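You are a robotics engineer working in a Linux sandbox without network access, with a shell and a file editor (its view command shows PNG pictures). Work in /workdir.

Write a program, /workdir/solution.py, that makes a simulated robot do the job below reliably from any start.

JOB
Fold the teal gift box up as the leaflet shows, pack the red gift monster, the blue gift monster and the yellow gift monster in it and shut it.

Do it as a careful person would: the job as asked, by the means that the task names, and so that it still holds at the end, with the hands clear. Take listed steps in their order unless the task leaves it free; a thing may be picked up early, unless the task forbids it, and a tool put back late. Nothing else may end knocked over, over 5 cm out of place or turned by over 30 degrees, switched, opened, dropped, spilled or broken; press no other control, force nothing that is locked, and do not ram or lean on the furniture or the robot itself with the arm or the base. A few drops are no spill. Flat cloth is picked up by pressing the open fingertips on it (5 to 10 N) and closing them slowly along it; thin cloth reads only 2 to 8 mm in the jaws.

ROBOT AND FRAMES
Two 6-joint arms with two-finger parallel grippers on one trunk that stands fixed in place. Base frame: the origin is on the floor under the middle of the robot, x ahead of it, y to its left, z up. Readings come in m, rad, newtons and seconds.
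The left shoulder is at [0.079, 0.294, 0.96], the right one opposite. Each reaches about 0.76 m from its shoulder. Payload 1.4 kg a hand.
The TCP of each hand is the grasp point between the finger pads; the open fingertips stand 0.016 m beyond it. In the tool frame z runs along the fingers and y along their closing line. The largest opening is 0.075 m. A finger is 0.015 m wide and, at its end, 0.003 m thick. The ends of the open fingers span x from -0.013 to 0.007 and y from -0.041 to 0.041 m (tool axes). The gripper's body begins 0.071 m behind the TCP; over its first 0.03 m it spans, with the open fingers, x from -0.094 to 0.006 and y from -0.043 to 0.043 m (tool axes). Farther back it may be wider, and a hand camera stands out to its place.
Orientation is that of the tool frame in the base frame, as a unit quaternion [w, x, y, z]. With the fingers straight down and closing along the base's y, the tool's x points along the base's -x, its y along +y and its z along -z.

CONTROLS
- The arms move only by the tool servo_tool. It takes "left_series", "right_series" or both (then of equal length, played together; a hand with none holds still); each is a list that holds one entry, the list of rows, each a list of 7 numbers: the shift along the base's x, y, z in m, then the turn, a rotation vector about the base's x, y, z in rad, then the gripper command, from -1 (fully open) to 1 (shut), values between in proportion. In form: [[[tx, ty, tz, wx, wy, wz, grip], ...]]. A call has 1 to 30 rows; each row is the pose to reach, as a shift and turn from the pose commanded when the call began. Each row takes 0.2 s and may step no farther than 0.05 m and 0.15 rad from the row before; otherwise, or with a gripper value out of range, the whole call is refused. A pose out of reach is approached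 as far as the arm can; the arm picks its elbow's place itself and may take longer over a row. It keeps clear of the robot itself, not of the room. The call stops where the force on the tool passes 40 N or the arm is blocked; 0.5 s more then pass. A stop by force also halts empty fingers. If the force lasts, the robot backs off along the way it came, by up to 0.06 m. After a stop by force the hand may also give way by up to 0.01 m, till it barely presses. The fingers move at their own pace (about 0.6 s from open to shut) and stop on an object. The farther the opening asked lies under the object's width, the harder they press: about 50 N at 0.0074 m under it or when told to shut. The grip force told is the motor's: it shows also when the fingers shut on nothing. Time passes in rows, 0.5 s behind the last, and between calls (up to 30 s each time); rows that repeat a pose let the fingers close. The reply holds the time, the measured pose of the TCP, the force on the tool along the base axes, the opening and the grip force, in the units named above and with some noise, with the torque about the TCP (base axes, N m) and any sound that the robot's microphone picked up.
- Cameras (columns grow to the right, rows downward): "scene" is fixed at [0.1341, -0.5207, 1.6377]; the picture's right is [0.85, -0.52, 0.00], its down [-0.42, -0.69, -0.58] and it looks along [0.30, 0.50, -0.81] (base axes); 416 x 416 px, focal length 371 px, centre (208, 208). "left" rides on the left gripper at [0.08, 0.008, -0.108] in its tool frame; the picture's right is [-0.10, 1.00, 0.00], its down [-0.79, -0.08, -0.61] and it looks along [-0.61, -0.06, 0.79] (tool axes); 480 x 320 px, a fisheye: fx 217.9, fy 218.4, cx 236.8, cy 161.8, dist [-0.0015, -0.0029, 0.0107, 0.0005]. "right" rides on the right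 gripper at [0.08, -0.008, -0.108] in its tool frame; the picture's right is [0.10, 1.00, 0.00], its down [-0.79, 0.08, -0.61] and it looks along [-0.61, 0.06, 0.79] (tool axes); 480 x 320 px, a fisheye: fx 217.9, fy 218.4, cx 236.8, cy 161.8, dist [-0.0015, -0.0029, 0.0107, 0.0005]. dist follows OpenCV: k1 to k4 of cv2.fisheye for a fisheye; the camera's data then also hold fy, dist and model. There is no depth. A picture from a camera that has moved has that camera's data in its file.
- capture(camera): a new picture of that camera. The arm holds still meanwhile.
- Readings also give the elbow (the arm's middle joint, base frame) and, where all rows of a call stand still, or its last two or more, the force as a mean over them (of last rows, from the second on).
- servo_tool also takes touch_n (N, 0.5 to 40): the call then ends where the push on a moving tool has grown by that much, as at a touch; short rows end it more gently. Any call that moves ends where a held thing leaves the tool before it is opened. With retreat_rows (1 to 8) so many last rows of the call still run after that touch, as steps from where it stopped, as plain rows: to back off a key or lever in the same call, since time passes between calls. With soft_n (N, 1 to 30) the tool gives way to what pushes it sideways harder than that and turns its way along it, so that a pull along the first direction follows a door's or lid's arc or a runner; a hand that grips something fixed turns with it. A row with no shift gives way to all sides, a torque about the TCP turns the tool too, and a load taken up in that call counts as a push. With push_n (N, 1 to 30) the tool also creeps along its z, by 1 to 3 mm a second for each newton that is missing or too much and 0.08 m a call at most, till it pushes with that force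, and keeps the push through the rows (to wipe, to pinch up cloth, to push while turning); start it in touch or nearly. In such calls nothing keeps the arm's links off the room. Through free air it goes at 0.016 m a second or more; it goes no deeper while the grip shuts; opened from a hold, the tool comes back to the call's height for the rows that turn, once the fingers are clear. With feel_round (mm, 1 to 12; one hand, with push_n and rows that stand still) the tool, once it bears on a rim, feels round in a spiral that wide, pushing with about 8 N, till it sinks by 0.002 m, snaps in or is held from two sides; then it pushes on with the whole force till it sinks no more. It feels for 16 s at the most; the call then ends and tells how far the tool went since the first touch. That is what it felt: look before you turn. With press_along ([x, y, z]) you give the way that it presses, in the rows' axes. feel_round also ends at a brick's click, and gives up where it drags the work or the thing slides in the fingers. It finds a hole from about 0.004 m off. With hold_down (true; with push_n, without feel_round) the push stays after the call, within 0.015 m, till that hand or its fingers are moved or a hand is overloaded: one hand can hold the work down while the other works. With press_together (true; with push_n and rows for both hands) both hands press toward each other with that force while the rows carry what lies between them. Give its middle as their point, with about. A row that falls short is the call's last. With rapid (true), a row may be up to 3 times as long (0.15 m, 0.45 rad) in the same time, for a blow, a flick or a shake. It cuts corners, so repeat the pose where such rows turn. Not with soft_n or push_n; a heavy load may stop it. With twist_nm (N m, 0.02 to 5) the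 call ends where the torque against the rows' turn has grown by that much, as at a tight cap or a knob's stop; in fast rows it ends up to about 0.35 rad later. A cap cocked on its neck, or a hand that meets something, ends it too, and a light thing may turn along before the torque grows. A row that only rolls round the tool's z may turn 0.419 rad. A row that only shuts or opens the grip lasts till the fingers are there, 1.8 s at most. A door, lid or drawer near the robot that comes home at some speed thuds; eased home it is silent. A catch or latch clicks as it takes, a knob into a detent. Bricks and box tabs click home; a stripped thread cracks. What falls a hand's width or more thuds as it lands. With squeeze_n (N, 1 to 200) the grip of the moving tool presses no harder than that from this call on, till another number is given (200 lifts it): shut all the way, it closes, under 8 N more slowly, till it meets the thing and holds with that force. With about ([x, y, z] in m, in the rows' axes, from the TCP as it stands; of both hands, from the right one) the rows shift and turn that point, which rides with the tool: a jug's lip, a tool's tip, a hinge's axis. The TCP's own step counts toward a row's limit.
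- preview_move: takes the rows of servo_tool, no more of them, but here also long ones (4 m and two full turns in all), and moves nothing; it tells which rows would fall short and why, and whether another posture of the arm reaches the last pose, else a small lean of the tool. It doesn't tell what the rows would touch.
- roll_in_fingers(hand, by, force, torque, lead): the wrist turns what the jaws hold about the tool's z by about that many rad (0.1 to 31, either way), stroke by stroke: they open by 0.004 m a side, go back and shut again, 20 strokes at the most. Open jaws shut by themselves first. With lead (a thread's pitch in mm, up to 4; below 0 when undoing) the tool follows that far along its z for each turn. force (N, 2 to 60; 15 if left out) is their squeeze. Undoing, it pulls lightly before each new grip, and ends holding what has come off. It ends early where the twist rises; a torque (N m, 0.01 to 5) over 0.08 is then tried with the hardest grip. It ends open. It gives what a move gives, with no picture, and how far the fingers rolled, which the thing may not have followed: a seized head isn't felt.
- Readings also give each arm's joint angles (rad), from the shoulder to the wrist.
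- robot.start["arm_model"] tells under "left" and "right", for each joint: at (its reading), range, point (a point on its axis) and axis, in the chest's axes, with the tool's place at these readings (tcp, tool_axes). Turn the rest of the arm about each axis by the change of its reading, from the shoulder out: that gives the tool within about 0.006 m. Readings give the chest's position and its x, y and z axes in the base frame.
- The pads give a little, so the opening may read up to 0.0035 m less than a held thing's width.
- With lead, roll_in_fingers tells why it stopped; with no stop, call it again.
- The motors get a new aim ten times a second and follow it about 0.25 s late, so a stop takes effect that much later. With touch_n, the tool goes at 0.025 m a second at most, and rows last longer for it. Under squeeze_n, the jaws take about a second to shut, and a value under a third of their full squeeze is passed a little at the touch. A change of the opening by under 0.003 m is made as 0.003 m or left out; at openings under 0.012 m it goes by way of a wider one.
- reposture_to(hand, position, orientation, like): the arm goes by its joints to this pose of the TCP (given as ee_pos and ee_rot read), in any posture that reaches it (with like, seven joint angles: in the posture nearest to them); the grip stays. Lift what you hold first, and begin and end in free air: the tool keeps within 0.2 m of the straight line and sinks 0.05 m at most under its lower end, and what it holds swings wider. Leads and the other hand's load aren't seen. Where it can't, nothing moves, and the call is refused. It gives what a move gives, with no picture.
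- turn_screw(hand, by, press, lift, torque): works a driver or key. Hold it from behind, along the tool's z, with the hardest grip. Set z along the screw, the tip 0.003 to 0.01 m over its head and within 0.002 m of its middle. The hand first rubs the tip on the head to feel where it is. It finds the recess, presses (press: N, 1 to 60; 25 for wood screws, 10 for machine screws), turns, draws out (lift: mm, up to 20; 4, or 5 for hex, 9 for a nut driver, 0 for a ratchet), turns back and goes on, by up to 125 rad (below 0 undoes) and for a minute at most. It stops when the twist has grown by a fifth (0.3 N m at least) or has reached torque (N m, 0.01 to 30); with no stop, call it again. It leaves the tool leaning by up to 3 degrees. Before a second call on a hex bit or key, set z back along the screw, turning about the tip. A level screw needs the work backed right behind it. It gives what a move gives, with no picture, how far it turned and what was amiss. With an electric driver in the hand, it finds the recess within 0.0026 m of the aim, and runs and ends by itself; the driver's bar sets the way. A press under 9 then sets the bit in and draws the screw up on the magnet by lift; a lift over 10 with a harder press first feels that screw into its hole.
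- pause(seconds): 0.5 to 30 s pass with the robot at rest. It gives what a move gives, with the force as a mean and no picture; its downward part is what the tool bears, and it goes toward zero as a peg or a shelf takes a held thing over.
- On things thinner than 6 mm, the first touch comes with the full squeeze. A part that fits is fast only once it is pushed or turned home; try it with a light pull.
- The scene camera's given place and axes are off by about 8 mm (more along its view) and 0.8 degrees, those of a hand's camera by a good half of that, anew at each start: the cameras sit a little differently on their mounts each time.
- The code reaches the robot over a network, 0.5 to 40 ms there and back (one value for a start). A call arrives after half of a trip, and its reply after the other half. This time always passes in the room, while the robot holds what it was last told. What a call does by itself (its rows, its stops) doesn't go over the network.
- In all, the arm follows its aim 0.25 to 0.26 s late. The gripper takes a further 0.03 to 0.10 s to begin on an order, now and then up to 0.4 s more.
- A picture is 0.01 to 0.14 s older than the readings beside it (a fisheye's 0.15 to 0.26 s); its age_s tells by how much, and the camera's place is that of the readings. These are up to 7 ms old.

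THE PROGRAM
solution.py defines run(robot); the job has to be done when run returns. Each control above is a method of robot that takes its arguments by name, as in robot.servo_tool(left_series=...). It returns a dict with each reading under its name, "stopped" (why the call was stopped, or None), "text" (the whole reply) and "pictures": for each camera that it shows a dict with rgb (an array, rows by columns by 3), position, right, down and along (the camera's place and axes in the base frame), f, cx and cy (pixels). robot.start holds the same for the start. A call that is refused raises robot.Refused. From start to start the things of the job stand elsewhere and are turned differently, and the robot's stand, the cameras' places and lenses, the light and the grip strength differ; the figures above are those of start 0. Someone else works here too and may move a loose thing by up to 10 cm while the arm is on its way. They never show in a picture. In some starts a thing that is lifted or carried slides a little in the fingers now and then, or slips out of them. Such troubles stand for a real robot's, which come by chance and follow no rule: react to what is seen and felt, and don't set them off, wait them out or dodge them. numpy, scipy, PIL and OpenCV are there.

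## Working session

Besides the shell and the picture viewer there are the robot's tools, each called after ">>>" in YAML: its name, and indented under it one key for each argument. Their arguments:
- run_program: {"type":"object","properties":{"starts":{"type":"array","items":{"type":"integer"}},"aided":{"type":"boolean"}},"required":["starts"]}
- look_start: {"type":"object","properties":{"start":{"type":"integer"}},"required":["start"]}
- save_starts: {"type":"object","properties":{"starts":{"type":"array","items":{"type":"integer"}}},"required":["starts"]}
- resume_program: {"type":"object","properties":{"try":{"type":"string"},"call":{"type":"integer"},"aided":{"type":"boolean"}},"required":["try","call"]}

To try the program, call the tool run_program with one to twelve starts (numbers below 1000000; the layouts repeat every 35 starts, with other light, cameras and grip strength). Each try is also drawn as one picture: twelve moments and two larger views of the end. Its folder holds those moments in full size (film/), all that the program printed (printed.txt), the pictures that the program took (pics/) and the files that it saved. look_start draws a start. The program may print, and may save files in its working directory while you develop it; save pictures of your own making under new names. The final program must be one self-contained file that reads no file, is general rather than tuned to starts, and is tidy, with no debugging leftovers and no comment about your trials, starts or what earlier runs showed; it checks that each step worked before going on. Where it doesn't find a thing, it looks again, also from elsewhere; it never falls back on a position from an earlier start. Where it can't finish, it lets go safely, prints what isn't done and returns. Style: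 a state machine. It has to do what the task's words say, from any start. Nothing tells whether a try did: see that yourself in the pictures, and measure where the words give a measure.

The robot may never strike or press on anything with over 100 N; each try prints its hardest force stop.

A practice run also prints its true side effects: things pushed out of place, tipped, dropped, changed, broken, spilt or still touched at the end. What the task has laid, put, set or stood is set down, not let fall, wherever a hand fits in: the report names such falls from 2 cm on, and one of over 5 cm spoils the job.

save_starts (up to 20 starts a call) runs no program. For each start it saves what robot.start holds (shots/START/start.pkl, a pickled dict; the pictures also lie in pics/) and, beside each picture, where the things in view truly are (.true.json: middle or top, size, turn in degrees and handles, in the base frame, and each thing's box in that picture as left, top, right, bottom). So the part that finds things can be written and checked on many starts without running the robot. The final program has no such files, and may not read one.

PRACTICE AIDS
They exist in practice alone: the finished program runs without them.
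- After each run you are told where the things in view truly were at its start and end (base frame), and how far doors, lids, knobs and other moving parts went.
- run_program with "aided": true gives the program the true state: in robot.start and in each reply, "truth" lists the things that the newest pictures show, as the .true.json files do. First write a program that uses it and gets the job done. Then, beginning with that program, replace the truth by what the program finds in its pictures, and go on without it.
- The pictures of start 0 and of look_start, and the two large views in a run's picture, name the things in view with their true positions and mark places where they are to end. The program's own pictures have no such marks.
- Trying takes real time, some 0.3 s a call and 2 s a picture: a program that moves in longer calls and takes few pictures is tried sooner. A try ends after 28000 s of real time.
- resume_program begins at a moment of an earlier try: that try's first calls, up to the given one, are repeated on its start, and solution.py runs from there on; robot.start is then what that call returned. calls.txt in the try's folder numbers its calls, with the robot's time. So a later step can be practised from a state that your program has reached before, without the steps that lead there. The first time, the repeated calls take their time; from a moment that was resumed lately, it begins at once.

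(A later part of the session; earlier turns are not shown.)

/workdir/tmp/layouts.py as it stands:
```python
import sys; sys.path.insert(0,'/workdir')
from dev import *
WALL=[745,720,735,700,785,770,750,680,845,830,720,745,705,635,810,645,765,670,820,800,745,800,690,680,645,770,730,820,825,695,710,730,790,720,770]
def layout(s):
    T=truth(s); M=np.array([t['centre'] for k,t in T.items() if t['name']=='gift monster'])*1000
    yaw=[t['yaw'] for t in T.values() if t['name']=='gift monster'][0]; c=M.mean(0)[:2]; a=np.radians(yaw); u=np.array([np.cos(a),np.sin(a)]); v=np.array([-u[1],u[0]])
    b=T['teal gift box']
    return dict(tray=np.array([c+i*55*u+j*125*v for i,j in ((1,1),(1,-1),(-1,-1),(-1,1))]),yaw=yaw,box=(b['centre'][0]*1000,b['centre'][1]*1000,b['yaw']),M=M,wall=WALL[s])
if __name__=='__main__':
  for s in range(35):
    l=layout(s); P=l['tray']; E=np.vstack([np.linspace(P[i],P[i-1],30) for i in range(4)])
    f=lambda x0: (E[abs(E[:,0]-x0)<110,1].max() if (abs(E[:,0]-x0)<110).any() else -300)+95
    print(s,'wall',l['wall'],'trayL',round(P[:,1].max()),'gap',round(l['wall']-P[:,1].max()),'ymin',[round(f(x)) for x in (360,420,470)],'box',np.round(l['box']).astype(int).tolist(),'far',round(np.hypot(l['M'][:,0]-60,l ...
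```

```bash
cd /workdir; cat src/c_box.py src/e_eyes.py
```

```text
# ---------------------------------------------------------------- the box

# Box axes: origin under the base's middle, +x to the right, +y toward the lid.
# Each panel is given on the flat blank: parent, a point of its crease, the way from the crease outward, outline.
CARD = 3.0
MID = CARD / 2


def both_halves(half):
    return half + [(-x, y) for x, y in reversed(half)]


def blank_panels():
    panels = {
        "base": (None, None, None, both_halves([(89, -74), (89, 74)])),
        "front wall": ("base", (0, -74), (0, -1), both_halves([(90, -123.5), (90, -74)])),
        "wall top": ("front wall", (0, -123.5), (0, -1), both_halves([(86, -130), (86, -123.5)])),
        "inner wall": ("wall top", (0, -130), (0, -1),
                       both_halves([(33, -176), (33, -179), (66, -179), (66, -176), (83, -176), (85.5, -130)])),
        "back wall": ("base", (0, 74), (0, 1), both_halves([(88.5, 74), (88.5, 123)])),
        "lid": ("back wall", (0, 123), (0, 1), both_halves([(84.5, 123), (84.5, 261)])),
        "lid flap": ("lid", (0, 261), (0, 1), both_halves([(79, 261), (68, 301)]))}
    right = {
        "side": ("base", (89, 0), (1, 0), [(89, -71), (138, -71), (138, 71), (89, 71)]),
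        "front ear": ("side", (114, -71), (0, -1), [(92, -71), (92, -129), (126, -129), (136, -109), (136.5, -71)]),
        "back ear": ("side", (114, 71), (0, 1), [(92.5, 71), (136.5, 71), (136, 107), (126, 127), (92.5, 127)]),
        "lid wing": ("lid", (84.5, 190), (1, 0),
                     [(84.5, 129), (93, 132), (104, 142), (115, 156), (125.5, 175), (125.5, 238), (84.5, 254)])}
    for s, hand in (-1, "left "), (1, "right "):
        for name, (parent, pivot, out, outline) in right.items():
            panels[hand + name] = (hand + parent if parent == "side" else parent, (s * pivot[0], pivot[1]),
                                   (s * out[0], out[1]), [(s * x, y) for x, y in outline[::s]])
    return panels


PANELS = blank_panels()
CREASES = [name for name in PANELS if name != "base"]


def rim_points(outline):
    """Points a few millimetres apart along an outline, and its direction there."""
    corners = np.c_[outline, np.full(len(outline), MID)]
    points, along = [], []
    for a, b in zip(corners, np.roll(corners, -1, 0)):
        n = int(norm(b - a) // 5) + 1
        points += list(a + (b - a) * (np.arange(n)[:, None] + 0.5) / n)
        along += [unit(b - a)] * n
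    turn = np.sign(cv2.contourArea(np.float32(outline), True))
    return np.array(points), np.array(along) * turn


def lineage(name):
    return [] if name == "base" else lineage(PANELS[name][0]) + [name]


RIMS = [rim_points(panel[3]) for panel in PANELS.values()]
RIM_PANEL = np.concatenate([np.full(len(points), i) for i, (points, _) in enumerate(RIMS)])
MOVED_BY = np.array([[name in lineage(panel) for name in CREASES] for panel in PANELS])


MIDDLE_OF_BLANK, FRICTION_RADIUS = np.array([0, 55, 0]), 145


def blank_pushes():
    """The ways to push the flat blank with a fingertip, from its notches and edges. For each: where the tip comes down,
    where it meets the card, and the blank's places as the tip goes on in even steps."""
    nooks = [(92, -135, 135, 45), (104, 135, 205, 50), (86, 263, 222, 30), (132, 205, 180, 0), (20, -183, 90, 0), (50, -185, 90, 0),
             (15, 307, 270, 0), (45, 307, 270, 0), *((144, y, 180, 0) for y in (-85, -30, 15, 55, 90))]
    pushes = []
    for (x, y, inward, cone), s in product(nooks, (-1, 1)):
        tip = np.array([s * x, y, 0])
        for angle in np.unique(inward + cone * np.linspace(-1, 1, 5)):
            arm, shift = tip - MIDDLE_OF_BLANK, np.array([s * cos(angle), sin(angle), 0])
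            spin = np.cross(arm, shift) / FRICTION_RADIUS ** 2
            step = (shift - np.cross(spin, MIDDLE_OF_BLANK) + np.degrees(spin)) / norm(shift + np.cross(spin, arm))
            places = list(accumulate([5 * step] * 63, placed, initial=np.zeros(3)))
            pushes.append((tip - 22 * np.array([s * cos(inward), sin(inward), 0]), tip, places[::3]))
    return map(np.array, zip(*pushes))


LANDINGS, CONTACTS, PUSHED = blank_pushes()


class Box:
    """The box's place on the table and the angle of each crease."""

    def __init__(self, x, y, yaw, angles=None):
        self.place = np.array([x, y, wrap(yaw)], float)
        self.angles = {name: 0.0 for name in CREASES} | (angles or {})
        self.frame = on_table(*self.place)
        self.frames = {"base": self.frame}

    def bent(self, angles):
        return Box(*self.place, self.angles | angles)

    def moved(self, place):
        return Box(*place, self.angles)

    def covered(self):
        """Whether the lid leans over the box."""
        return self.angles["back wall"] + self.angles["lid"] > 110

    def panel(self, name, angle=None):
        """The frame that takes points of the flat blank to where this panel has them."""
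        if angle is None:
            if name not in self.frames:
                self.frames[name] = self.panel(name, self.angles[name])
            return self.frames[name]
        parent, pivot, out, _ = PANELS[name]
        return self.panel(parent).turned(rot(out[1] * angle, -out[0] * angle), np.array([*pivot, MID]))

    def rim(self):
        """Points along all panels' edges."""
        return np.vstack([self.panel(name)(points) for name, (points, _) in zip(PANELS, RIMS)])

    def rim_axes(self):
        """At each of those points, the edge's direction and the panel's normal."""
        along = np.vstack([along @ self.panel(name).R.T for name, (_, along) in zip(PANELS, RIMS)])
        return along, np.array([self.panel(name).R[:, 2] for name in PANELS])[RIM_PANEL]

    def hinges(self):
        """A point on each crease and its axis."""
        creases = [(self.panel(parent), pivot, out) for parent, pivot, out, _ in map(PANELS.get, CREASES)]
        return np.array([(F((*pivot, MID)), F.R @ (out[1], -out[0], 0)) for F, pivot, out in creases]).transpose(1, 0, 2)


# ---------------------------------------------------------------- the cameras

BACKLASH = np.array([5, 2, 0.7, 1.5, 1.5, 1.8]) * 1e-3    # radians
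WIDE = 20, 14, 10, 10, 7, 5, 3.5, 2.5, 1.7, 1.2, 0.9, 0.7, 0.7    # pixels by which a fit reaches out, round by round
MIDDLE, NARROW = WIDE[3:], WIDE[5:]
TIPS = np.array([(6.8, -39, 14), (6.8, 39, 14)])    # the open fingers' ends as the hand's camera sees them


class Eye:
    """A camera with its errors: those of the joints that carry it, then that of its seat."""

    def __init__(self, name, arm=None):
        self.name, self.arm, self.error = name, arm, np.zeros(12)
        self.spread = np.repeat([0.025, 4, 0.009] if arm else [1, 8, 0.014], [6, 3, 3])

    def picture(self, reply, arms):
        picture, arm = Picture(reply["pictures"][self.name]), self.arm
        picture.eye = self
        if arm:
            picture.joints = arm.q - BACKLASH * np.clip((arm.sent_q - arm.q) / 0.012, -1, 1)
            picture.given, picture.open = arm.chain.pose(arm.q).inverse() @ picture.given, arm.opening > OPEN - 1
        self.place(picture)
        picture.sort([hand.pose()(part) for hand in arms for part in hand_parts(hand.opening)[1:]])
        return picture

    def place(self, picture):
        """Sets where the picture was truly taken from; gives how that changes with the errors."""
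        tool, points, axes = self.arm.chain.links(picture.joints + self.error[:6]) if self.arm else (WORLD, *np.zeros((2, 6, 3)))
        picture.camera = camera = (tool @ picture.given).nudged(self.error[6:])
        return np.c_[np.c_[np.cross(axes, camera.p - points) @ camera.R, axes @ camera.R].T, np.eye(6)]

    def fingertips(self, pictures):
        """What the fingertips in its pictures say of the camera's seat: a firmness, and the pull against it."""
        pictures = [picture for picture in pictures if picture.eye is self and self.arm and picture.open]
        H, pull = np.zeros((6, 6)), np.zeros(6)
        for tip in pictures[0].given.nudged(self.error[6:]).local(TIPS) if pictures else ():
            rays = [ray for picture in pictures for ray in picture.wedge_point(tip)]
            if len(rays) > 1:
                ray = unit(np.median(rays, 0))
                across, J = (EYE - np.outer(ray, ray)) / 0.6 ** 2, np.c_[-EYE, np.cross(EYE, tip)]
                H, pull = H + J.T @ across @ J, pull + J.T @ across @ tip
        return H, pull


def slack_of(shift=0.01, turn=0.01, bend=0.01, loose=()):
    """How far a box's place and creases may be off."""
    return np.r_[shift, shift, turn, [25 if name in loose else bend for name in CREASES]]


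def calibrate(eyes, sightings):
    """Finds the cameras' errors from pairs of the flat blank and pictures of it, and puts the blanks right.
    The blank is taken to have stayed from one sighting to the next unless the pictures say otherwise."""
    n, ties = 12 * len(eyes), np.full(len(sightings) - 1, 1e-3)
    noise = np.diag(np.repeat([0.5, 0.002], 3) ** 2)
    x = np.r_[np.ravel([eye.error for eye in eyes]), np.ravel([box.place for box, _ in sightings])]
    prior = np.r_[np.ravel([eye.spread ** -2 for eye in eyes]), np.zeros(len(x) - n)]
    for shake, scales in ((8, 3), WIDE), ((2, 0.7), NARROW):
        seen, seats = [], [eye.error[6:] for eye in eyes]
        tips = [eye.fingertips([p for _, pictures in sightings for p in pictures if scales is NARROW]) for eye in eyes]
        for k, (box, pictures) in enumerate(sightings):
            _, cameras, firmness = fit_box(box, pictures, slack_of(), shake, scales)
            seen += [(k, picture, box.frame.inverse() @ camera, np.linalg.solve(np.eye(6) + firm @ noise, firm))
                     for picture, camera, firm in zip(pictures, cameras, firmness)]
        for turn in range(15):
            H, pull = np.diag(prior + 1e-6), prior * x
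            for k, picture, camera, firm in seen:
                own, at = 12 * eyes.index(picture.eye), n + 3 * k
                J, B = np.zeros((6, len(x))), on_table(*x[at:at + 3])
                J[:, own:own + 12], C = picture.eye.place(picture), B @ camera
                J[:3, at:at + 2], J[:, at + 2] = -C.R[:2].T, -np.radians(np.r_[np.cross(EYE[2], C.p - B.p) @ C.R, C.R[2]])
                off = C.twist_to(picture.camera)
                picture.chi = off @ firm @ off  # dev
                weighted = J.T @ firm / (1 + off @ firm @ off / 25 * (turn > 1))
                H, pull = H + weighted @ J, pull + weighted @ off
            for k, (firm, off) in enumerate(tips):
                own = slice(12 * k + 6, 12 * k + 12)
                H[own, own] += firm
                pull[own] += off + firm @ (x[own] - seats[k])
            for k in range(len(ties)):
                J = np.zeros((3, len(x)))
                J[:, n + 3 * k:n + 3 * k + 6] = np.c_[-EYE, EYE]
                moved, scale = J @ x, np.array([1, 1, 9])
                moved[2] = wrap(moved[2])
                ties[k] = 9 / (0.01 + scale @ moved ** 2) if turn > 1 else 1e-3
                H, pull = H + ties[k] * (J.T * scale) @ J, pull + ties[k] * (J.T * scale) @ moved
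            x -= np.linalg.solve(H, pull)
            for eye, error in zip(eyes, x[:n].reshape(-1, 12)):
                eye.error = error.copy()
        for sighting, place in zip(sightings, x[n:].reshape(-1, 3)):
            sighting[0] = Box(*place)
            for picture in sighting[1]:
                picture.eye.place(picture)
    for eye in eyes:
        if eye.arm:
            eye.arm.offset = eye.error[:6]


def best_fit(guesses, pictures, slack, shake, scales):
    """The best of the boxes fitted from these guesses; `right` and `wrong` are the areas that speak for and against it."""
    fits = []
    for guess in guesses:
        box, cameras, _ = fit_box(guess, pictures, slack, shake, scales)
        rim = box.rim()
        box.right, box.wrong = sum(picture.misfit(rim, camera) for picture, camera in zip(pictures, cameras))
        fits.append(box)
    return max(fits, key=lambda box: box.right - 2 * box.wrong)


def scan_creases(box, pictures, names):
    """The box with these creases set, one after the other, to the angles that the pictures bear out best."""
    for name in sorted(names, key=CREASES.index):
        now = box.angles[name]
        box = max((box.bent({name: angle}) for angle in [now, *range(-50 if "ear" in name else 0, 111, 10)]),
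                  key=lambda other: sum(picture.agreement(other.rim()) for picture in pictures) - 0.4 * abs(other.angles[name] - now))
    return box


class Seer(Rig):
    """The robot with its cameras, and what it knows of the box."""

    LOOKOUTS = ((26, 6, 0), (-30, 10, 0)), ((15, 30, 40), (-45, 25, -30)), ((45, 15, -30), (-20, 25, 40))

    def __init__(self, robot):
        super().__init__(robot)
        self.eyes = [Eye("left", self.left), Eye("right", self.right), Eye("scene")]
        self.table, self.sightings, self.loose = None, [], set()
        self.monsters, self.packed, self.doubted = {}, set(), np.inf
        self.box = self.hoped = Box(430, 150, 0)

    def capture(self, *arms, scene=False):
        """Pictures from these hands; as they lag behind the readings, the arms first come to rest."""
        self.take(self.robot.pause(seconds=1))
        return [eye.picture(self.robot.capture(camera=eye.name), self.arms) for eye in self.eyes if eye.arm in arms or scene and not eye.arm]

    def gaze(self, arm, target, tilt, pitch, roll=0, far=200, gap=OPEN):
        """A way-point from which this hand's camera looks at the target, more aslant if it must."""
        for more in 0, 10, -10, 20, -20, 30, 40, 50:
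            R = aim(tilt, pitch + more, roll * (1 - abs(more) / 60), -90)
            way = Way(WORLD, target - R @ (-20, 0, far - 16), R, gap, slack=20, step=46, margin=25)
            if arm.can([way]):
                return way
        raise Halt(f"the {arm.name} hand cannot look at {np.round(target)}")

    def sight_blank(self, pictures):
        """Finds the flat blank, with cameras that may not be calibrated yet."""
        how = pictures, slack_of(100, 30), (8, 3), WIDE
        box = best_fit([self.box], *how)
        if box.wrong > 0.015 * box.right or box.right < 4e4:
            box = best_fit([box] + search_box(Box(430, 150, 0), pictures, 228, 180), *how)
        self.note("sight", box, pictures)
        if box.wrong < 0.04 * box.right and box.right > 4e4:
            self.box = self.hoped = Box(*box.place)
            self.sightings.append([self.box, pictures])

    def expect(self, angles=None, place=None):
        """Notes what the coming step is meant to change."""
        self.hoped = self.box.bent(angles or {}).moved(self.box.place if place is None else place)
        self.loose = set(angles or ())

    def believe(self, box):
        self.box, self.hoped = box, box.bent({name: self.hoped.angles[name] for name in self.loose})

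    def to_lookout(self, views):
        """Aims both hands' cameras at the box, and more at the panels that were worked on."""
        rim = self.hoped.rim()
        middle = (rim.min(0) + rim.max(0)) / 4 + self.hoped.frame.p / 2
        if 0 < len(self.loose) < 4:
            middle += 0.7 * (rim[np.isin(RIM_PANEL, [list(PANELS).index(name) for name in self.loose])].mean(0) - middle) * (1, 0, 0)
        middle[1:] = min(middle[1], 290), max(TABLE + 20, rim[:, 2].max() - 70)
        self.move({arm: self.gaze(arm, middle - (0, 50 * arm.side, 0), *view) for arm, view in zip(self.arms, views)})

    def locate(self, pictures):
        """Finds the box's place and folds in these pictures; tells whether that worked."""
        how = slack_of(10, 4, 2.5, self.loose), (0.8, 0.2), MIDDLE
        box = best_fit([self.hoped, self.box], pictures, *how)
        if box.wrong > 150:
            box = best_fit([box, scan_creases(box, pictures, self.loose)], pictures, *how)
        if box.wrong > 0.015 * box.right + 400 or box.right < 2e4:
            more = pictures + self.capture(scene=True)
            guesses = [box] + [scan_creases(guess, more, self.loose) for guess in search_box(self.hoped, more, 156, 90)]
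            box = best_fit(guesses, more, *how)
            box = best_fit([box, scan_creases(box, more, CREASES)], more, *how)
        self.note("look", box, pictures)
        if box.wrong > 0.03 * box.right + 400 or box.right < 2e4:
            return False
        self.loose = set()
        self.believe(box)
        return True

    def spot_monsters(self, pictures):
        """Notes where the monsters show, each from the nearest camera."""
        for colour in () if self.box.covered() else COLOURS:
            seen = [(norm(at - picture.camera.p), *at) for picture in pictures for at in [picture.monster(colour, self.table)] if at is not None]
            if seen:
                self.monsters[colour] = np.array(min(seen)[1:])
                x, y, _ = self.box.frame.local(self.monsters[colour])
                self.packed = self.packed - {colour} | ({colour} if abs(x) < 57 and -23 < y < 70 else set())
        self.note_monsters()

    def look(self):
        """Finds the box anew, from other lookouts if need be."""
        for views in self.LOOKOUTS:
            self.resync()
            self.to_lookout(views)
            pictures = self.capture(*self.arms)
            if self.locate(pictures):
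                return self.spot_monsters(pictures)
        raise Halt("the box cannot be made out")

    def ready(self, paths):
        """Goes to where the work begins, and makes sure that the box is still as it was; gives its frame."""
        self.move(paths)
        if not self.robot:
            return self.box.frame
        pictures = self.capture(*paths)
        box = best_fit([self.box], pictures, slack_of(2, 0.7, 1.5), (0.8, 0.2), NARROW)
        self.note("ready", box, pictures)
        doubted, self.doubted = self.doubted, np.inf
        if box.wrong < 0.04 * box.right + 400:
            self.believe(box)
        elif norm((self.box.place - doubted) * (1, 1, 3)) > 10:    # unless a look from the lookouts has just borne this place out
            self.doubted = self.box.place
            raise Halt("the box is not as it was")
        return self.box.frame
```

```bash
cd /workdir; cat src/f_table.py src/h_run.py src/z_dev.py; cat tmp/t.py; cat x.sh s.sh st.sh
```

```text
# ---------------------------------------------------------------- the table and what lies on it

CELL = 5
XS, YS = np.arange(100, 1000, CELL), np.arange(-500, 950, CELL)
CELLS = np.stack(np.meshgrid(XS, YS, [TABLE], indexing="ij"), -1)[:, :, 0]
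TRAY = np.array([125, 55])    # half its length and width


def beyond_tray(tray, points):
    """How far these points lie outside a tray at this place."""
    out = np.abs((points[..., :2] - tray[:2]) @ rot(z=tray[2])[:2, :2]) - TRAY
    return norm(out.clip(0)) + out.max(-1).clip(None, 0)


class Table:
    """The table's front edge, the wall at its left end, the foot of the leaflet, and the place of the tray."""

    def __init__(self, pictures, box):
        votes, steps = np.zeros(CELLS.shape[:2], np.float32), []
        for picture in pictures:
            uv = picture.project(CELLS)
            bare = at_pixels(picture.bare(), uv)
            votes += bare
            light = np.log(at_pixels(picture.rgb.sum(-1), uv) + 60)
            seen = (bare[3:] & bare[2:-1])[:, np.abs(YS - 100) < 350]
            step = (np.abs(light[2:-1] - light[:-3]) > 0.12)[:, np.abs(YS - 100) < 350]
            steps.append([(step & seen).sum(1), seen.sum(1)])
        votes = cv2.medianBlur(votes, 3)
        rim = box.rim()
        covered = np.zeros(votes.shape, np.uint8)
        for i in range(len(PANELS)):
            cv2.fillPoly(covered, [np.int32((rim[RIM_PANEL == i, 1::-1] - (YS[0], XS[0])) / CELL + 0.5)], 1)
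        free = np.maximum((votes / (0.6 * cv2.dilate(votes, disc(14)) + 1)).clip(0, 1), cv2.dilate(covered, disc(1)))
        self.tray = self.find_tray(free)
        stepped, seen = np.sum(steps, 0)
        edges = XS[1:-2][(stepped > 0.45 * seen + 20) & (XS[1:-2] < rim[:, 0].min() + 15)]
        self.edge = max(edges, default=XS[0])
        self.wall = YS[(free[np.abs(XS - 500) < 100].mean(0) > 0.5) & (YS > 0)].max()
        if self.tray is not None:
            free[beyond_tray(self.tray, CELLS) < 40] = 1
        ahead = np.abs(YS - 200) < 200
        blocked = (cv2.dilate(free, disc(1))[:, ahead] < 0.5) & (XS[:, None] > 620) | (XS[:, None] == XS[-1])
        foot = XS[blocked.argmax(0)] - CELL
        near = foot < np.percentile(foot, 20) + 60
        self.foot = np.polyval(theilslopes(foot[near], YS[ahead][near], method="joint")[:2], (0, 400))

    def leaflet(self, y):
        return np.interp(y, (0, 400), self.foot)

    @staticmethod
    def find_tray(free):
        """The oblong of the tray's size that is least like the table, with table all round it."""
        patch = np.stack(np.meshgrid(*[np.arange(-32, 33) * CELL] * 2, [TABLE], indexing="ij"), -1)[:, :, 0]
        within = (np.abs(CELLS[..., 0] - 430) < 250) & (np.abs(CELLS[..., 1] + 130) < 280)
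        found = []
        for yaw in np.arange(-90, 90, 3):
            out = beyond_tray((0, 0, yaw), patch)
            inside, around = out < -2, (out > 2) & (out < 22)
            score = cv2.filter2D(free, -1, around / around.sum() - inside / inside.sum()) * within
            found.append((score.max(), *CELLS.reshape(-1, 3)[score.argmax(), :2], yaw))
        score, *place = max(found)
        return np.array(place) if score > 0.25 else None

    def gaps(self, box, places):
        """The room that the box has at each of these places: to the tray, the wall, the leaflet, the robot and the table's edge."""
        corners = cv2.convexHull(np.float32(box.frame.local(box.rim())[:, :2]))[:, 0]
        corners = np.linspace(corners, np.roll(corners, 1, 0), 200).transpose(1, 0, 2).reshape(-1, 2)
        corners = corners[np.unique(np.cumsum(norm(np.diff(corners, axis=0))) // 30, return_index=True)[1]]
        points = placed(places[..., None, :], np.c_[corners, 0 * corners[:, 0]])
        x, y = points[..., 0], points[..., 1]
        return beyond_tray(self.tray, points).min(-1), self.wall - y.max(-1), (self.leaflet(y) - x).min(-1) + 10, x.min(-1) / 3 - 20, (x.mean(-1) - self.edge) / 3

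    def crowding(self, box, places, on_the_way=False):
        """How much the box lacks in room at each of these places; on its way it needs no more than it has now."""
        had = self.gaps(box, box.place) if on_the_way else [25] * 5
        return sum(((25 - gap).clip(0) ** 2 - max(0, 25 - now) ** 2).clip(0) for gap, now in zip(self.gaps(box, places), had))

    def pushes(self, box, goal, shoulders):
        """The first pushes of the best series that bring the flat blank to its goal: each push's number, and its number of steps."""
        places, costs, firsts, found = box.place[None], np.zeros(1), None, []
        for margin in 0, 25, 25, 25, 25:
            ahead = placed(places[:, None, None], PUSHED)
            tips = placed(ahead, CONTACTS[:, None])
            tips[:, :, 0] = placed(places[:, None], LANDINGS)
            x, y, _ = np.moveaxis(tips, -1, 0)
            room = np.min([x - max(225, self.edge + 15), self.leaflet(y) - 50 - x, self.wall - np.interp(x, (250, 550), (200, 95)) - y,
                           beyond_tray(self.tray, tips) - 25], 0)
            able = np.any([np.cumprod(np.minimum(room, 235 - np.abs(norm(tips[..., :2] - at) - 410)) > margin, 2) for at in shoulders], 0)
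            toll = np.full(able.shape, 1e9)
            toll[able] = 2 + self.crowding(box, ahead[able], True) / 10
            toll[:, :, 0] = 50
            cost = costs[:, None, None] + toll.cumsum(2)
            off = np.c_[placed(ahead, MIDDLE_OF_BLANK).reshape(-1, 3) - placed(goal, MIDDLE_OF_BLANK)]
            off[:, 2] = 2.5 * wrap(off[:, 2])
            score = cost.ravel() + 3 * norm(off)
            score[::PUSHED.shape[1]] = 1e9
            best = score.argsort()[:5000]
            best = best[np.sort(np.unique(off[best] // 25, axis=0, return_index=True)[1])[:150]]
            node, push, steps = np.unravel_index(best, able.shape)
            firsts = np.c_[push, steps] if firsts is None else firsts[node]
            places, costs = ahead[node, push, steps], cost[node, push, steps]
            found += zip(score[best], *firsts.T)
        self.best = min(found)  # dev
        return list(dict.fromkeys((push, steps) for score, push, steps in sorted(found) if score < 1e8))

    def route(self, box, goal):
        """Places along which the box can be dragged to its goal, turning on the way where there is room."""
        first, last, routes = placed(box.place, MIDDLE_OF_BLANK), placed(goal, MIDDLE_OF_BLANK), []
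        vias = [(first + last)[:2] / 2] + [(x, y) for x in range(340, 600, 30) for y in range(100, 480, 40)]
        turn = wrap(last[2] - first[2])
        for a, b in (0, 1), (0.5, 0.5), (0, 0.6), (0.4, 1), (0.2, 0.8):
            knots = np.array([[first, (*via, first[2] + a * turn), (*via, first[2] + b * turn), (*last[:2], first[2] + turn)] for via in vias])
            places = placed(np.concatenate([np.linspace(knots[:, i], knots[:, i + 1], 9, axis=1)[:, 1:] for i in range(3)], 1), -MIDDLE_OF_BLANK)
            lengths = norm(np.diff(knots, axis=1) * (1, 1, 2)).repeat(8, 1) / 8
            costs = ((self.crowding(box, places, True) + 30) * lengths).sum(1)
            routes.append((costs.min(), places[costs.argmin()]))
        places = min(routes, key=lambda route: route[0])[1]
        gone = np.r_[0, np.cumsum(norm(np.diff(np.vstack([box.place, places]), axis=0) * (1, 1, 3)) + 1e-6)]
        marks = np.linspace(0, gone[-1], int(gone[-1] / 20) + 3)
        return np.array([np.interp(marks, gone, column) for column in np.vstack([box.place, places]).T]).T

    def holds(self, points):
        x, y = points[..., 0], points[..., 1]
        return (x > self.edge) & (x < self.leaflet(y) - 20) & (y < self.wall) & (y > self.tray[1] - 250)

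    def overhang(self, box, panel):
        return self.edge - box.rim()[RIM_PANEL == list(PANELS).index(panel), 0].min()

    def in_the_way(self, hand, joints, margin):
        """Whether an arm comes too near the wall or the leaflet, or passes over the table or the tray's load by less than `margin`."""
        x, y, z = hand.T - [[0], [0], [TABLE]]
        over_tray = self.tray is not None and np.any(z - margin < np.interp(beyond_tray(self.tray, hand), (-18, 0, 10, 11), (46, 22, 14, -99)))
        low = margin > 0 and z.min() < margin + 15 or joints[:, 2].min() < TABLE + 60
        return over_tray or low or max(y.max() + 30, joints[:, 1].max() + 100) > self.wall or np.any(x - 0.25 * z > self.leaflet(y) - 15)


def run(robot):
    job, state = Job(robot), ("survey",)
    while state[0] not in ("done", "give_up"):
        state = job.advance(state)
    if state[0] == "give_up":
        job.give_up()


# ---------------------------------------------------------------- development harness
import glob, os, pickle, sys, traceback
np.set_printoptions(precision=3, suppress=True, linewidth=220)
AB = {n: ''.join(w[0] for w in n.split()).upper() if ' ' in n else n.upper() for n in CREASES}


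class Tap:
    """Counts and logs calls, and keeps the truth."""
    def __init__(s, robot):
        s.robot = robot; s.Refused = robot.Refused; s.start = robot.start; s.n = 0; s.truth = {}; s.log = []; s.looks = []; s.job = None; s.tag = ''
        s.last = robot.start; s.note(robot.start)
    def note(s, r):
        for t in r.get('truth') or []:
            n = t['name'].replace('teal gift box', '').strip()
            if n == 'gift monster': n += str(sum(k.startswith(n) and v['n'] == s.n for k, v in s.truth.items()))
            s.truth[n] = dict(t, n=s.n)
    def __getattr__(s, name):
        if name.startswith('__'): raise AttributeError(name)
        def call(**k):
            r = getattr(s.robot, name)(**k); s.n += 1; s.note(r)
            if 'left_ee_pos' in r: s.last = r
            odd = {x: r[x] for x in r if not x.startswith(('left_', 'right_', 'chest', 'left joints', 'right joints')) and x not in ('stopped', 'text', 'time', 'pictures', 'truth', 'taken', 'stops so far')}
            if r['stopped'] or odd: print('   ODD', s.n, str(r['stopped'] or odd)[:150])
            arms = {a.name: dict(goal=a.goal.copy(), sent=a.sent_q.copy(), offset=a.offset.copy(), reach=a.reach.copy(), push=a.push.copy(), sense=a.sense.copy()) for a in s.job.arms} if s.job else {}
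            s.log.append(dict(n=s.n, call=name, tag=s.tag, r={x: v for x, v in s.last.items() if x not in ('pictures', 'truth', 'arm_model')}, pics=r.get('pictures'), truth=dict(s.truth), arms=arms))
            return r
        return call
    def box(s):
        t = s.truth['']
        return Box(t['centre'][0] * 1000, t['centre'][1] * 1000, t['yaw'], {n: s.truth[n]['now'] for n in CREASES if n in s.truth})
    def state(s):
        if '' not in s.truth: return ''
        b = s.truth['']
        return f"box {np.round(np.array(b['centre'])*1000).astype(int)} {b['yaw']:.0f} t{b['tilt']}{'' if b['n']==s.n else '?'} " + ' '.join(f"{AB[n]}={s.truth[n]['now']:.0f}{'' if s.truth[n]['n']==s.n else '?'}" for n in CREASES if n in s.truth and abs(s.truth[n]['now']) > 1.6)


def rep(job, tag, *arms, F=None):
    t = job.robot; F = F or job.box.frame; out = []
    for a in arms:
        f = a.force(a.sent_q - a.q - a.sense * a.friction(a.q))
        r = lambda v: ' '.join(f'{x:.0f}' for x in v)
        out.append(f"{a.name[0].upper()} tip({r(F.local(a.pose()((0,0,16))))}) err({r(-a.error() @ F.R)}) F({r(f @ F.R)}) g{a.opening:.1f}")
    print(f'{t.n:3d} {tag}:', ' '.join(out), '|', t.state())


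def note(job, tag, box, pictures):
    t = job.robot
    t.looks.append(dict(n=t.n, tag=tag, box=(box.place, box.angles), before=(job.box.place, job.box.angles), hoped=(job.hoped.place, job.hoped.angles), loose=set(job.loose),
                        cams=[(p.eye.name, p.camera.R, p.camera.p) for p in pictures]))
    if tag == 'calibrated':
        for e in job.eyes: print('   ', np.round(e.error * np.repeat([1e3, 1, 1e3], [6, 3, 3]), 1))
        print('    chi', [[round(p.chi) for p in ps] for b, ps in job.sightings])
    if '' not in t.truth: return print(f'{t.n:3d} {tag.upper()}', box.place, round(getattr(box, 'right', 0)), round(getattr(box, 'wrong', 0)), ' '.join(f'{AB[n]}={a:.0f}' for n, a in box.angles.items() if abs(a) > 3))
    T = t.box()
    bad = ' '.join(f"{AB[n]}:{box.angles[n]:.0f}/{T.angles[n]:.0f}" for n in CREASES if n in t.truth and t.truth[n]['n'] > t.n - 3 and abs(box.angles[n] - T.angles[n]) > 4)
    print(f'{t.n:3d} {tag.upper()}', np.round(wrap(box.place - T.place), 1), round(getattr(box, 'right', 0)), round(getattr(box, 'wrong', 0)), bad, '|', t.state() if tag == 'look' else '')


def note_monsters(job):
    t = job.robot
    if job.box.angles['lid flap'] < 30: return
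    M = [np.array(v['centre']) * 1000 for k, v in t.truth.items() if k.startswith('gift monster') and v['n'] > t.n - 2]
    print(f'{t.n:3d} MON', *[f'{c[0]}{job.box.frame.local(p)[:2].round().astype(int).tolist()}' for c, p in job.monsters.items()], sorted(job.packed), '|', *[t.box().frame.local(m).round().astype(int).tolist() for m in M])


def run(robot):
    import time
    sys.stdout = open('out.txt', 'w', buffering=1); t0 = time.time()
    tap = Tap(robot); st = int(os.getcwd().split('start')[-1].split('_')[0])
    if robot.start.get('time', 0) > 0:
        best = None
        for f in sorted(glob.glob(f'/workdir/runs/*start{st}/ck_*.pkl')):
            d = abs(float(f.split('_')[-1][:-4]) - robot.start['time'])
            if best is None or d <= best[0] + 1e-6: best = d, f
        print('resume', best)
        job, state, tap.n, truth = load_obj(best[1]); tap.truth = truth | tap.truth; job.robot = tap
        state = NEXT or state
    else:
        job, state = Job(tap), ("survey",)
    tap.job = job; job.st = st; tries = {}
    job.dragged_to = getattr(job, 'dragged_to', None)
    try:
        while state[0] not in ('done', 'give_up') and state[0] not in STOP:
            key = tap.tag = ' '.join(str(x) for x in state); tries[key] = tries.get(key, 0) + 1
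            if state[0] != 'inspect':
                print(f'== {key} after call {tap.n} t={tap.last.get("time")}')
                if tries[key] > TRIES + 8 * (state[0] in ('push', 'drag')): break
            state = job.advance(state)
            if job.tries['inspect',] > 1: break
            if not job.sightings or KEEP:
                job.robot = None; save_obj((job, state, tap.n, tap.truth), f'ck_{tap.n}_{tap.last["time"]:.2f}.pkl'); job.robot = tap
        print(f'== END {state} after call {tap.n} t={tap.last.get("time")} real={time.time() - t0:.0f} cpu={time.process_time():.0f}', tap.state())
    except Exception:
        print(traceback.format_exc()[-700:]); print(tap.n, tap.state())
    finally:
        pickle.dump(tap.log, open('log.pkl', 'wb')); pickle.dump(tap.looks, open('looks.pkl', 'wb'))


TRIES, KEEP, STOP, NEXT = 3, False, (), None


class _P(pickle.Pickler):
    def persistent_id(s, o): return o.__name__ if isinstance(o, type) and globals().get(o.__name__) is o and o.__name__ != 'Rotation' else None
class _U(pickle.Unpickler):
    def persistent_load(s, n): return globals()[n]
def save_obj(o, f):
    with open(f, 'wb') as h: _P(h).dump(o)
def load_obj(f): return _U(open(f, 'rb')).load()
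import sys,time; sys.path.insert(0,'/workdir')
from dry import *
from collections import Counter
E9={f'{h} {e} ear':92 for h in ('left','right') for e in ('front','back')}|{'left side':88,'right side':88}
F9=E9|{'front wall':90,'wall top':82,'inner wall':97}; W9=F9|{'left lid wing':94,'right lid wing':94}
def mk(n,ang,lat):
    j=S.Job(Fake(n)); j.robot=None; j.table=j.left.table=j.right.table=table_of(n); j.latched=lat; j.tucked=frozenset((h,e) for h in ("left","right") for e in ("front","back") if ang); j.box=j.hoped=S.Box(400,150,-85,ang); j.to_lookout(j.LOOKOUTS[0]); return j
if __name__=='__main__':
  for n in map(int,sys.argv[1:]):
    out=[]
    for ang,lat in (({},False),(E9,False),(F9,True),(F9|{'left lid wing':94},True),(W9,True)):
        j=mk(n,ang,lat); t=time.time(); S.WHY.clear()
        try: p=j.best_place().round().astype(int).tolist()
        except S.Halt: p=Counter((s,w[:30]) for s,w in S.WHY).most_common(3)
        out.append(f'{p} {time.time()-t:.0f}s')
    print(n,j.table.edge.__round__(),*out,flush=True)
#!/bin/sh
# only what is unusual in each run: halts, repeated states, the end
python3 - "$@" <<'P'
import sys,glob,re,collections
for d in sorted(glob.glob('/workdir/runs/'+sys.argv[1]+'*')):
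    T=open(d+'/out.txt').read().split('\n'); seen=collections.Counter(); out=[]
    for l in T:
        m=re.match(r'== (.*) after call (\d+)',l)
        if m and not l.startswith('== END'):
            seen[m[1]]+=1
            if seen[m[1]]>1 and m[1] not in('push','drag') and not (m[1].startswith('press_side') and seen[m[1]]==2) or m[1] in('seat','press_lid'): out.append(f'{m[1]}@{m[2]}')
        if 'HALT' in l or 'Error' in l: out.append('['+re.sub(r'the move was cut short |the force on the tool passed its limit at|\(the readings.*|hand out of reach, approached as far as the arm can','',l.strip()[5:])[:90]+']')
        if l.startswith('== END'): out.append(re.sub(r"== | after call| real.*cpu| box.*?(?=BW)| LS=.*|[(',)]",' ',l))
    print(d[-8:],f"push{seen['push']} drag{seen['drag']}",*out)
P
#!/bin/sh
# summary of a run: the chain of states, with halts
for d in /workdir/runs/$1*; do echo "#### $(basename $d)"; grep -E "^==|HALT|ODD|Error" $d/out.txt | grep -vE "ODD [0-9]+ stopped|HALT.*cut short \((left|right) hand out" | sed -E "s/the move was cut short \(stopped in //; s/the force on the tool passed its limit at/F/; s/\(the readings.*//; s/hand out of reach, approached as far as the arm can': .row [0-9]+//; s/\{'heard': 'click, click'\}/cc/; s/ \(hand on some.*//" | awk '/^== END/{print "\n" $0;next} /^==/{sub(/^== /,""); sub(/ after call /,"@"); sub(/ t=.*/,""); gsub(/ left/,"L"); gsub(/ right/,"R"); gsub(/ front/,"f"); gsub(/ back/,"b"); printf "%s ",$0; next} {sub(/^ +/,""); sub(/^(HALT|ODD) /,""); printf "[%s] ", substr($0,1,80)}' | sed 's/turn_ear/tE/g; s/fold_ear/fE/g; s/press_side/pS/g; s/raise_wing/rW/g; s/press_wing/pW/g; s/survey@0 //; s/raise_sides/sides/g; s/tip_forward/tip/g; s/front_wall/FW/g; s/back_wall/BW/g; s/lid_flap/LF/g; s/pack //g; s/ real=.*box/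 box/' | cut -c1-${2:-1500}; done
#!/bin/sh
# st.sh run_start 'state regex' 'angles to keep' : the lines of these states
awk "/^== /{n=0} /^== ($2)/{n=1} n==1" runs/$1/out.txt | grep -vE "^[0-9 ]+(READY|MON)" | python3 -c "
import sys,re
keep='$3'.split()
for l in sys.stdin:
    l=l.rstrip(); l=re.sub(r' ([A-Z]+)[=:]\S+',lambda m:m[0] if m[1] in keep else '',l); l=l.replace(' t0','').replace('after call ','@'); print(l[:${4:-170}])"
```

```bash
cd /workdir; cat dry.py; ls runs | tail -40; ls runs/099_start87 | head -80 | tr '\n' ' '; ./st.sh 099_start87 "raise_wing|press_wing|back_wall|drag" "BW LID LLW RLW LF" | head -80
```

```text
"""Dry run of the whole machine: ideal arms, every step works."""
import sys,os,io,contextlib,pickle; sys.path[:0]=['/workdir','/workdir/tmp']
from view import *
from layouts import layout
from scipy.spatial import cKDTree
from functools import lru_cache
def skin(P,d=9):
    h=ConvexHull(P); out=[]
    for a,b,c in P[h.simplices]:
        n=int(max(S.norm(a-b),S.norm(a-c),S.norm(b-c))/d)+1
        out+=[a+(b-a)*i/n+(c-a)*j/n for i in range(n+1) for j in range(n+1-i)]
    out=np.array(out); return out[np.unique(np.round(out/6),axis=0,return_index=True)[1]]
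@lru_cache(None)
def hand_pts(g): return np.vstack([skin(p) for p in hand_parts(g)])
def flat(poly):
    p=np.array(poly,np.float32); G=np.stack(np.meshgrid(*[np.linspace(a,b,int((b-a)/6)+2) for a,b in zip(p.min(0),p.max(0))]),-1).reshape(-1,2)
    G=G[[cv2.pointPolygonTest(p,(float(x),float(y)),True)>-0.5 for x,y in G]]; return np.c_[G,np.full(len(G),1.5)]
FL={n:flat(p[3]) for n,p in S.PANELS.items()}
EDGE={0:335,7:325,9:155,15:180,23:240,26:110,33:240,6:250,17:250,27:250}
FOOT=pickle.load(open("/workdir/tmp/foot.pkl","rb")) if os.path.exists("/workdir/tmp/foot.pkl") else {}
class Fake:
    Refused=Exception
    def __init__(s,n): s.start=start(n); s.frames=[]; s.rows=0; s.near={}
    def capture(s,**k): return {}
    def state(s): return ''
def table_of(n):
    l=layout(n); T=S.Table.__new__(S.Table); T.tray=np.r_[l['tray'].mean(0),l['yaw']+90]; T.edge=EDGE.get(n,min(190,S.Box(*l['box']).rim()[:,0].min()-5)); T.foot=FOOT.get(n,np.array([T.edge+560]*2)); T.wall=l['tray'][:,1].max()+770
    return T
def dry(n,first=None,box=None,setup=None,until=None,check=True,jitter=(0,0,0)):
    f=Fake(n); job=S.Job(f); l=layout(n); f.job=job; job.box=job.hoped=box or S.Box(*l['box']); job.table=table_of(n); job.left.room=job.table.wall-110
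    job.sightings=[] if first else [[job.box]]; f.transit=False; f.state='start'; job.clicks=2; f.M=l['M'].copy(); f.log=[]
    def near(k,d):
        if d<f.near.get(k,(1e9,))[0]: f.near[k]=(round(d),f.state,f.frames[-1][0] if f.frames else '')
    def send(rows):
        for a,p in rows[-1].items(): a.sent_q=p[0]; a.sent=a.chain.pose(p[0]); a.q=a.goal.copy(); a.before=a.q; a.opening=max(a.gap,2)
        f.rows+=len(rows)+2.5; job.reply=f.start|dict(stopped=None,right_finger_force=12); return len(rows)
    def rep(tag,*a,**k): f.frames.append((tag,[(a.pose(),a.gap) for a in job.arms],job.box,[a.chain.links(a.q)[1][[1,2,3,4,5]] for a in job.arms],f.state))
    def plans(paths,old=job.plans):
        st=old(paths)
        if not check: return st
        tree=cKDTree(np.vstack([f.transit.panel(k)(p) for k,p in FL.items()])) if f.transit else None
        for i,step in enumerate(st):
            H=[(a.pose(step[a][0]),step[a][3]) if a in step else (a.pose(a.goal),a.gap) for a in job.arms]; P=[F(hand_pts(round(g/15)*15)) for F,g in H]
            if S.norm(H[0][0].p-H[1][0].p)<300: near('hands',cKDTree(P[0][::2]).query(P[1][::2],distance_upper_bound=60)[0].min())
            for a,p in zip(job.arms,P):
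                if a not in step: continue
                if tree and i>0: near('box '+f.state.split()[0]+f.kind,tree.query(p,distance_upper_bound=40)[0].min())
                if not f.state.startswith('pack') and len(f.M): near('toy',(S.norm((np.abs(p[:,None]-f.M)-(15,15,8)).clip(0))-10).min())
                near('leaflet',job.table.leaflet-(p[:,0]-0.3*(p[:,2]-740)).max()); near('wall',job.table.wall-max(p[:,1].max(),a.chain.links(step[a][0])[1][:,1].max()+50))
        return st
    def look():
        f.transit=job.hoped; f.kind='>'; job.to_lookout(job.LOOKOUTS[0]); f.transit=False; job.box=job.hoped; job.loose=set(); rep('look')
    def ready(paths):
        f.transit=job.box; f.kind='<'; job.move(paths); f.transit=False; rep('last'); return job.box.frame
    job.send,job.plans,job.rep,job.look,job.ready=send,plans,rep,look,ready
    job.capture=lambda *a,**k: []; job.sight_blank=lambda p: rep('sight'); S.calibrate=lambda *a: None; job.note=lambda *a: None
    for a in job.arms: a.observe=lambda l: None
    if setup: setup(job)
    state=first or ('inspect',)
    for _ in range(70):
        if state[0] in ('done',until): break
        if state[0]!='inspect': f.state=' '.join(str(np.round(x) if not isinstance(x,str) else x) for x in state); f.log.append(f.state)
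        try:
            was=state; state=job.step(*state)
            if was[0]=='slide' and S.norm(S.wrap(job.hoped.place-was[1]))<1: job.hoped=job.hoped.moved(job.hoped.place+jitter)
            if was[0]=='pack': f.M=f.M[:0]
        except S.Halt as e:
            f.log.append(f'FAIL {f.state} after {f.frames[-1][0]}: {e}')
            if job.hoped is job.box or was[0]=='inspect': break
            for a in job.arms: a.read(f.start); a.anchor()
            state='inspect',
    return f
def report(f,n=''):
    print(n,round(f.rows*0.2),[x[6:] for x in f.log if x.startswith('slide')],*[x for x in f.log if x.startswith('FAIL')],{k:v for k,v in f.near.items() if v[0]<(8 if k[:3]=='box' else 20)})
def showf(f,pick,views=((0,15),(90,10),(0,89)),per=1,links=False,**kw):
    ims=[]
    for tag,h,b,lk,st in f.frames:
        if pick(st,tag): ims+=[draw(solids(b,h,lk if links else ()),b.frame,*v,text=st+' '+tag,**kw) for v in views]
    sheet(ims,len(views)*per)
if __name__=='__main__':
    for n in map(int,sys.argv[1:]): report(dry(n),n)
097_start73
097_start74
097_start75
097_start76
097_start77
097_start78
097_start79
097_start80
097_start81
098_start80
099_start82
099_start83
099_start84
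099_start85
099_start86
099_start87
099_start88
099_start89
099_start90
099_start91
099_start92
099_start93
100_start100
100_start101
100_start102
100_start103
100_start104
100_start105
100_start94
100_start95
100_start96
100_start97
100_start98
100_start99
101_start106
101_start107
101_start108
101_start109
101_start110
101_start111
calls.txt ck_105_153.90.pkl ck_109_157.50.pkl ck_119_173.60.pkl ck_123_176.70.pkl ck_135_194.80.pkl ck_139_197.70.pkl ck_147_214.20.pkl ck_151_217.70.pkl ck_161_233.40.pkl ck_165_236.30.pkl ck_176_254.00.pkl ck_180_257.10.pkl ck_187_276.90.pkl ck_191_281.60.pkl ck_210_322.50.pkl ck_214_327.00.pkl ck_221_340.60.pkl ck_225_344.10.pkl ck_235_365.20.pkl ck_239_368.30.pkl ck_248_383.20.pkl ck_252_386.50.pkl ck_262_410.90.pkl ck_266_413.80.pkl ck_275_428.30.pkl ck_279_431.20.pkl ck_286_449.70.pkl ck_290_454.60.pkl ck_297_471.80.pkl ck_301_475.50.pkl ck_308_492.40.pkl ck_312_495.50.pkl ck_332_526.70.pkl ck_336_531.20.pkl ck_356_563.50.pkl ck_360_567.80.pkl ck_36_49.00.pkl ck_380_599.60.pkl ck_384_604.10.pkl ck_399_630.90.pkl ck_403_633.80.pkl ck_40_54.20.pkl ck_61_90.30.pkl ck_65_93.20.pkl ck_77_112.30.pkl ck_81_115.20.pkl ck_93_134.60.pkl ck_97_137.60.pkl film film.png log.pkl looks.pkl out.txt pics printed.txt solution.py == drag @214 t=327.0
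219 taken (-1, 0, 0, 1) -> [340. 125. -90.]: L tip(-91 -5 22) err(-2 -5 -5) F(0 0 2) g2.2 | box [437 103 741] -87
220 dragged: L tip(-115 -97 25) err(-3 -3 -1) F(0 0 0) g2.2 | box [340 122 743] -90
225 LOOK [1.3 3.  0.9] 92278 0 | box [340 122 742] -90
== raise_wing left @225 t=344.1
230 taken: R tip(95 12 19) err(5 -3 -7) F(-0 0 2) g2.2 | box [340 121 741] -90
231 tipped: R tip(97 2 43) err(7 -4 -4) F(-0 0 2) g2.2 | box [334 119 760] -90 t13
232 edge: L tip(-100 191 81) err(4 0 2) F(-1 -1 -0) g2.2 | box [337 125 763] -90 t15 BW=-2 LLW=28
233 up: L tip(-80 201 19) err(4 -0 -5) F(-1 -0 0) g2.2 R tip(92 11 20) err(2 -4 -6) F(0 0 2) g2.2 | box [339 126 743] -91 t1 LLW=90
239 LOOK [2.1 2.1 0.5] 68207 0 | box [337 128 742] -90 LLW=44
== press_wing left @239 t=368.3
244 ready: L tip(-103 198 32) err(1 -4 -5) F(-0 0 0) g30.1 | box [338 128 742] -90 LLW=44
245 135: L tip(-49 194 22) err(1 -8 -12) F(4 -0 -4) g30.1 | box [338 128 742] -90 LLW=164
246 top: L tip(-49 194 15) err(-9 -7 1) F(4 2 -13) g29.5 | box [338 128 742] -90 LLW=172
252 LOOK [2.  2.  0.6] 65305 0 LLW:100/95 | box [338 128 742] -90 LLW=95
== raise_wing right @252 t=386.5
257 taken: L tip(-91 10 23) err(-1 -4 -3) F(0 1 1) g2.2 | box [338 128 742] -90 LLW=95
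258 tipped: L tip(-94 1 45) err(-4 -5 -2) F(1 1 -0) g2.2 | box [334 133 761] -90 t14 LLW=95
259 edge: R tip(99 186 77) err(-4 -4 -2) F(2 -1 1) g2.2 | box [336 129 763] -91 t14 BW=-2 LLW=95? RLW=29
260 up: R tip(80 204 19) err(-3 2 -4) F(2 -2 5) g2.2 L tip(-91 17 25) err(-2 2 -1) F(0 -0 -0) g2.2 | box [347 130 744] -90 t2 BW=-2 LLW=95? RLW=90
266 LOOK [2.2 2.6 0.8] 64978 0 LLW:100/95 | box [339 126 742] -91 LLW=95 RLW=44
== press_wing right @266 t=413.8
271 ready: R tip(107 199 29) err(2 -3 -7) F(-0 0 0) g29.8 | box [339 126 742] -91 LLW=95 RLW=44
272 135: R tip(50 201 22) err(1 -1 -12) F(-4 -1 -5) g29.8 | box [339 126 742] -91 LLW=95 RLW=166
273 top: R tip(52 201 15) err(12 -1 1) F(-5 2 -14) g29.5 | box [339 126 742] -91 LLW=95 RLW=172
279 LOOK [2.  2.7 0.8] 61915 0 LLW:100/95 RLW:100/95 | box [339 126 742] -91 LLW=95 RLW=95
== drag @279 t=431.2
284 taken (1, 0, 0, 1) -> [415.  55.   0.]: L tip(86 -5 22) err(-2 -5 -4) F(-0 1 2) g2.2 | box [340 128 743] -91 t1 LLW=95? RLW=95
285 dragged: L tip(75 162 23) err(1 -1 -4) F(-1 -0 1) g2.2 | box [410  56 742] -1 LLW=95? RLW=95
290 LOOK [2.  3.5 0.6] 106225 0 LLW:100/95 RLW:99/95 | box [410  56 742] -1 LLW=95 RLW=95
== back_wall @290 t=454.6
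295 taken: L tip(-5 -68 18) err(-4 2 -6) F(0 0 0) g8.7 | box [411  59 743] -1 t1 LLW=95? RLW=95?
296 rolled: L tip(7 98 146) err(7 0 2) F(-2 2 -2) g8.7 | box [425 145 815] 0 t83 BW=82 LLW=95 RLW=95?
301 LOOK [2.9 3.5 0.3] 106646 0 LLW:100/95 RLW:100/95 | box [416  54 741] -1 BW=30 LLW=95 RLW=95
```

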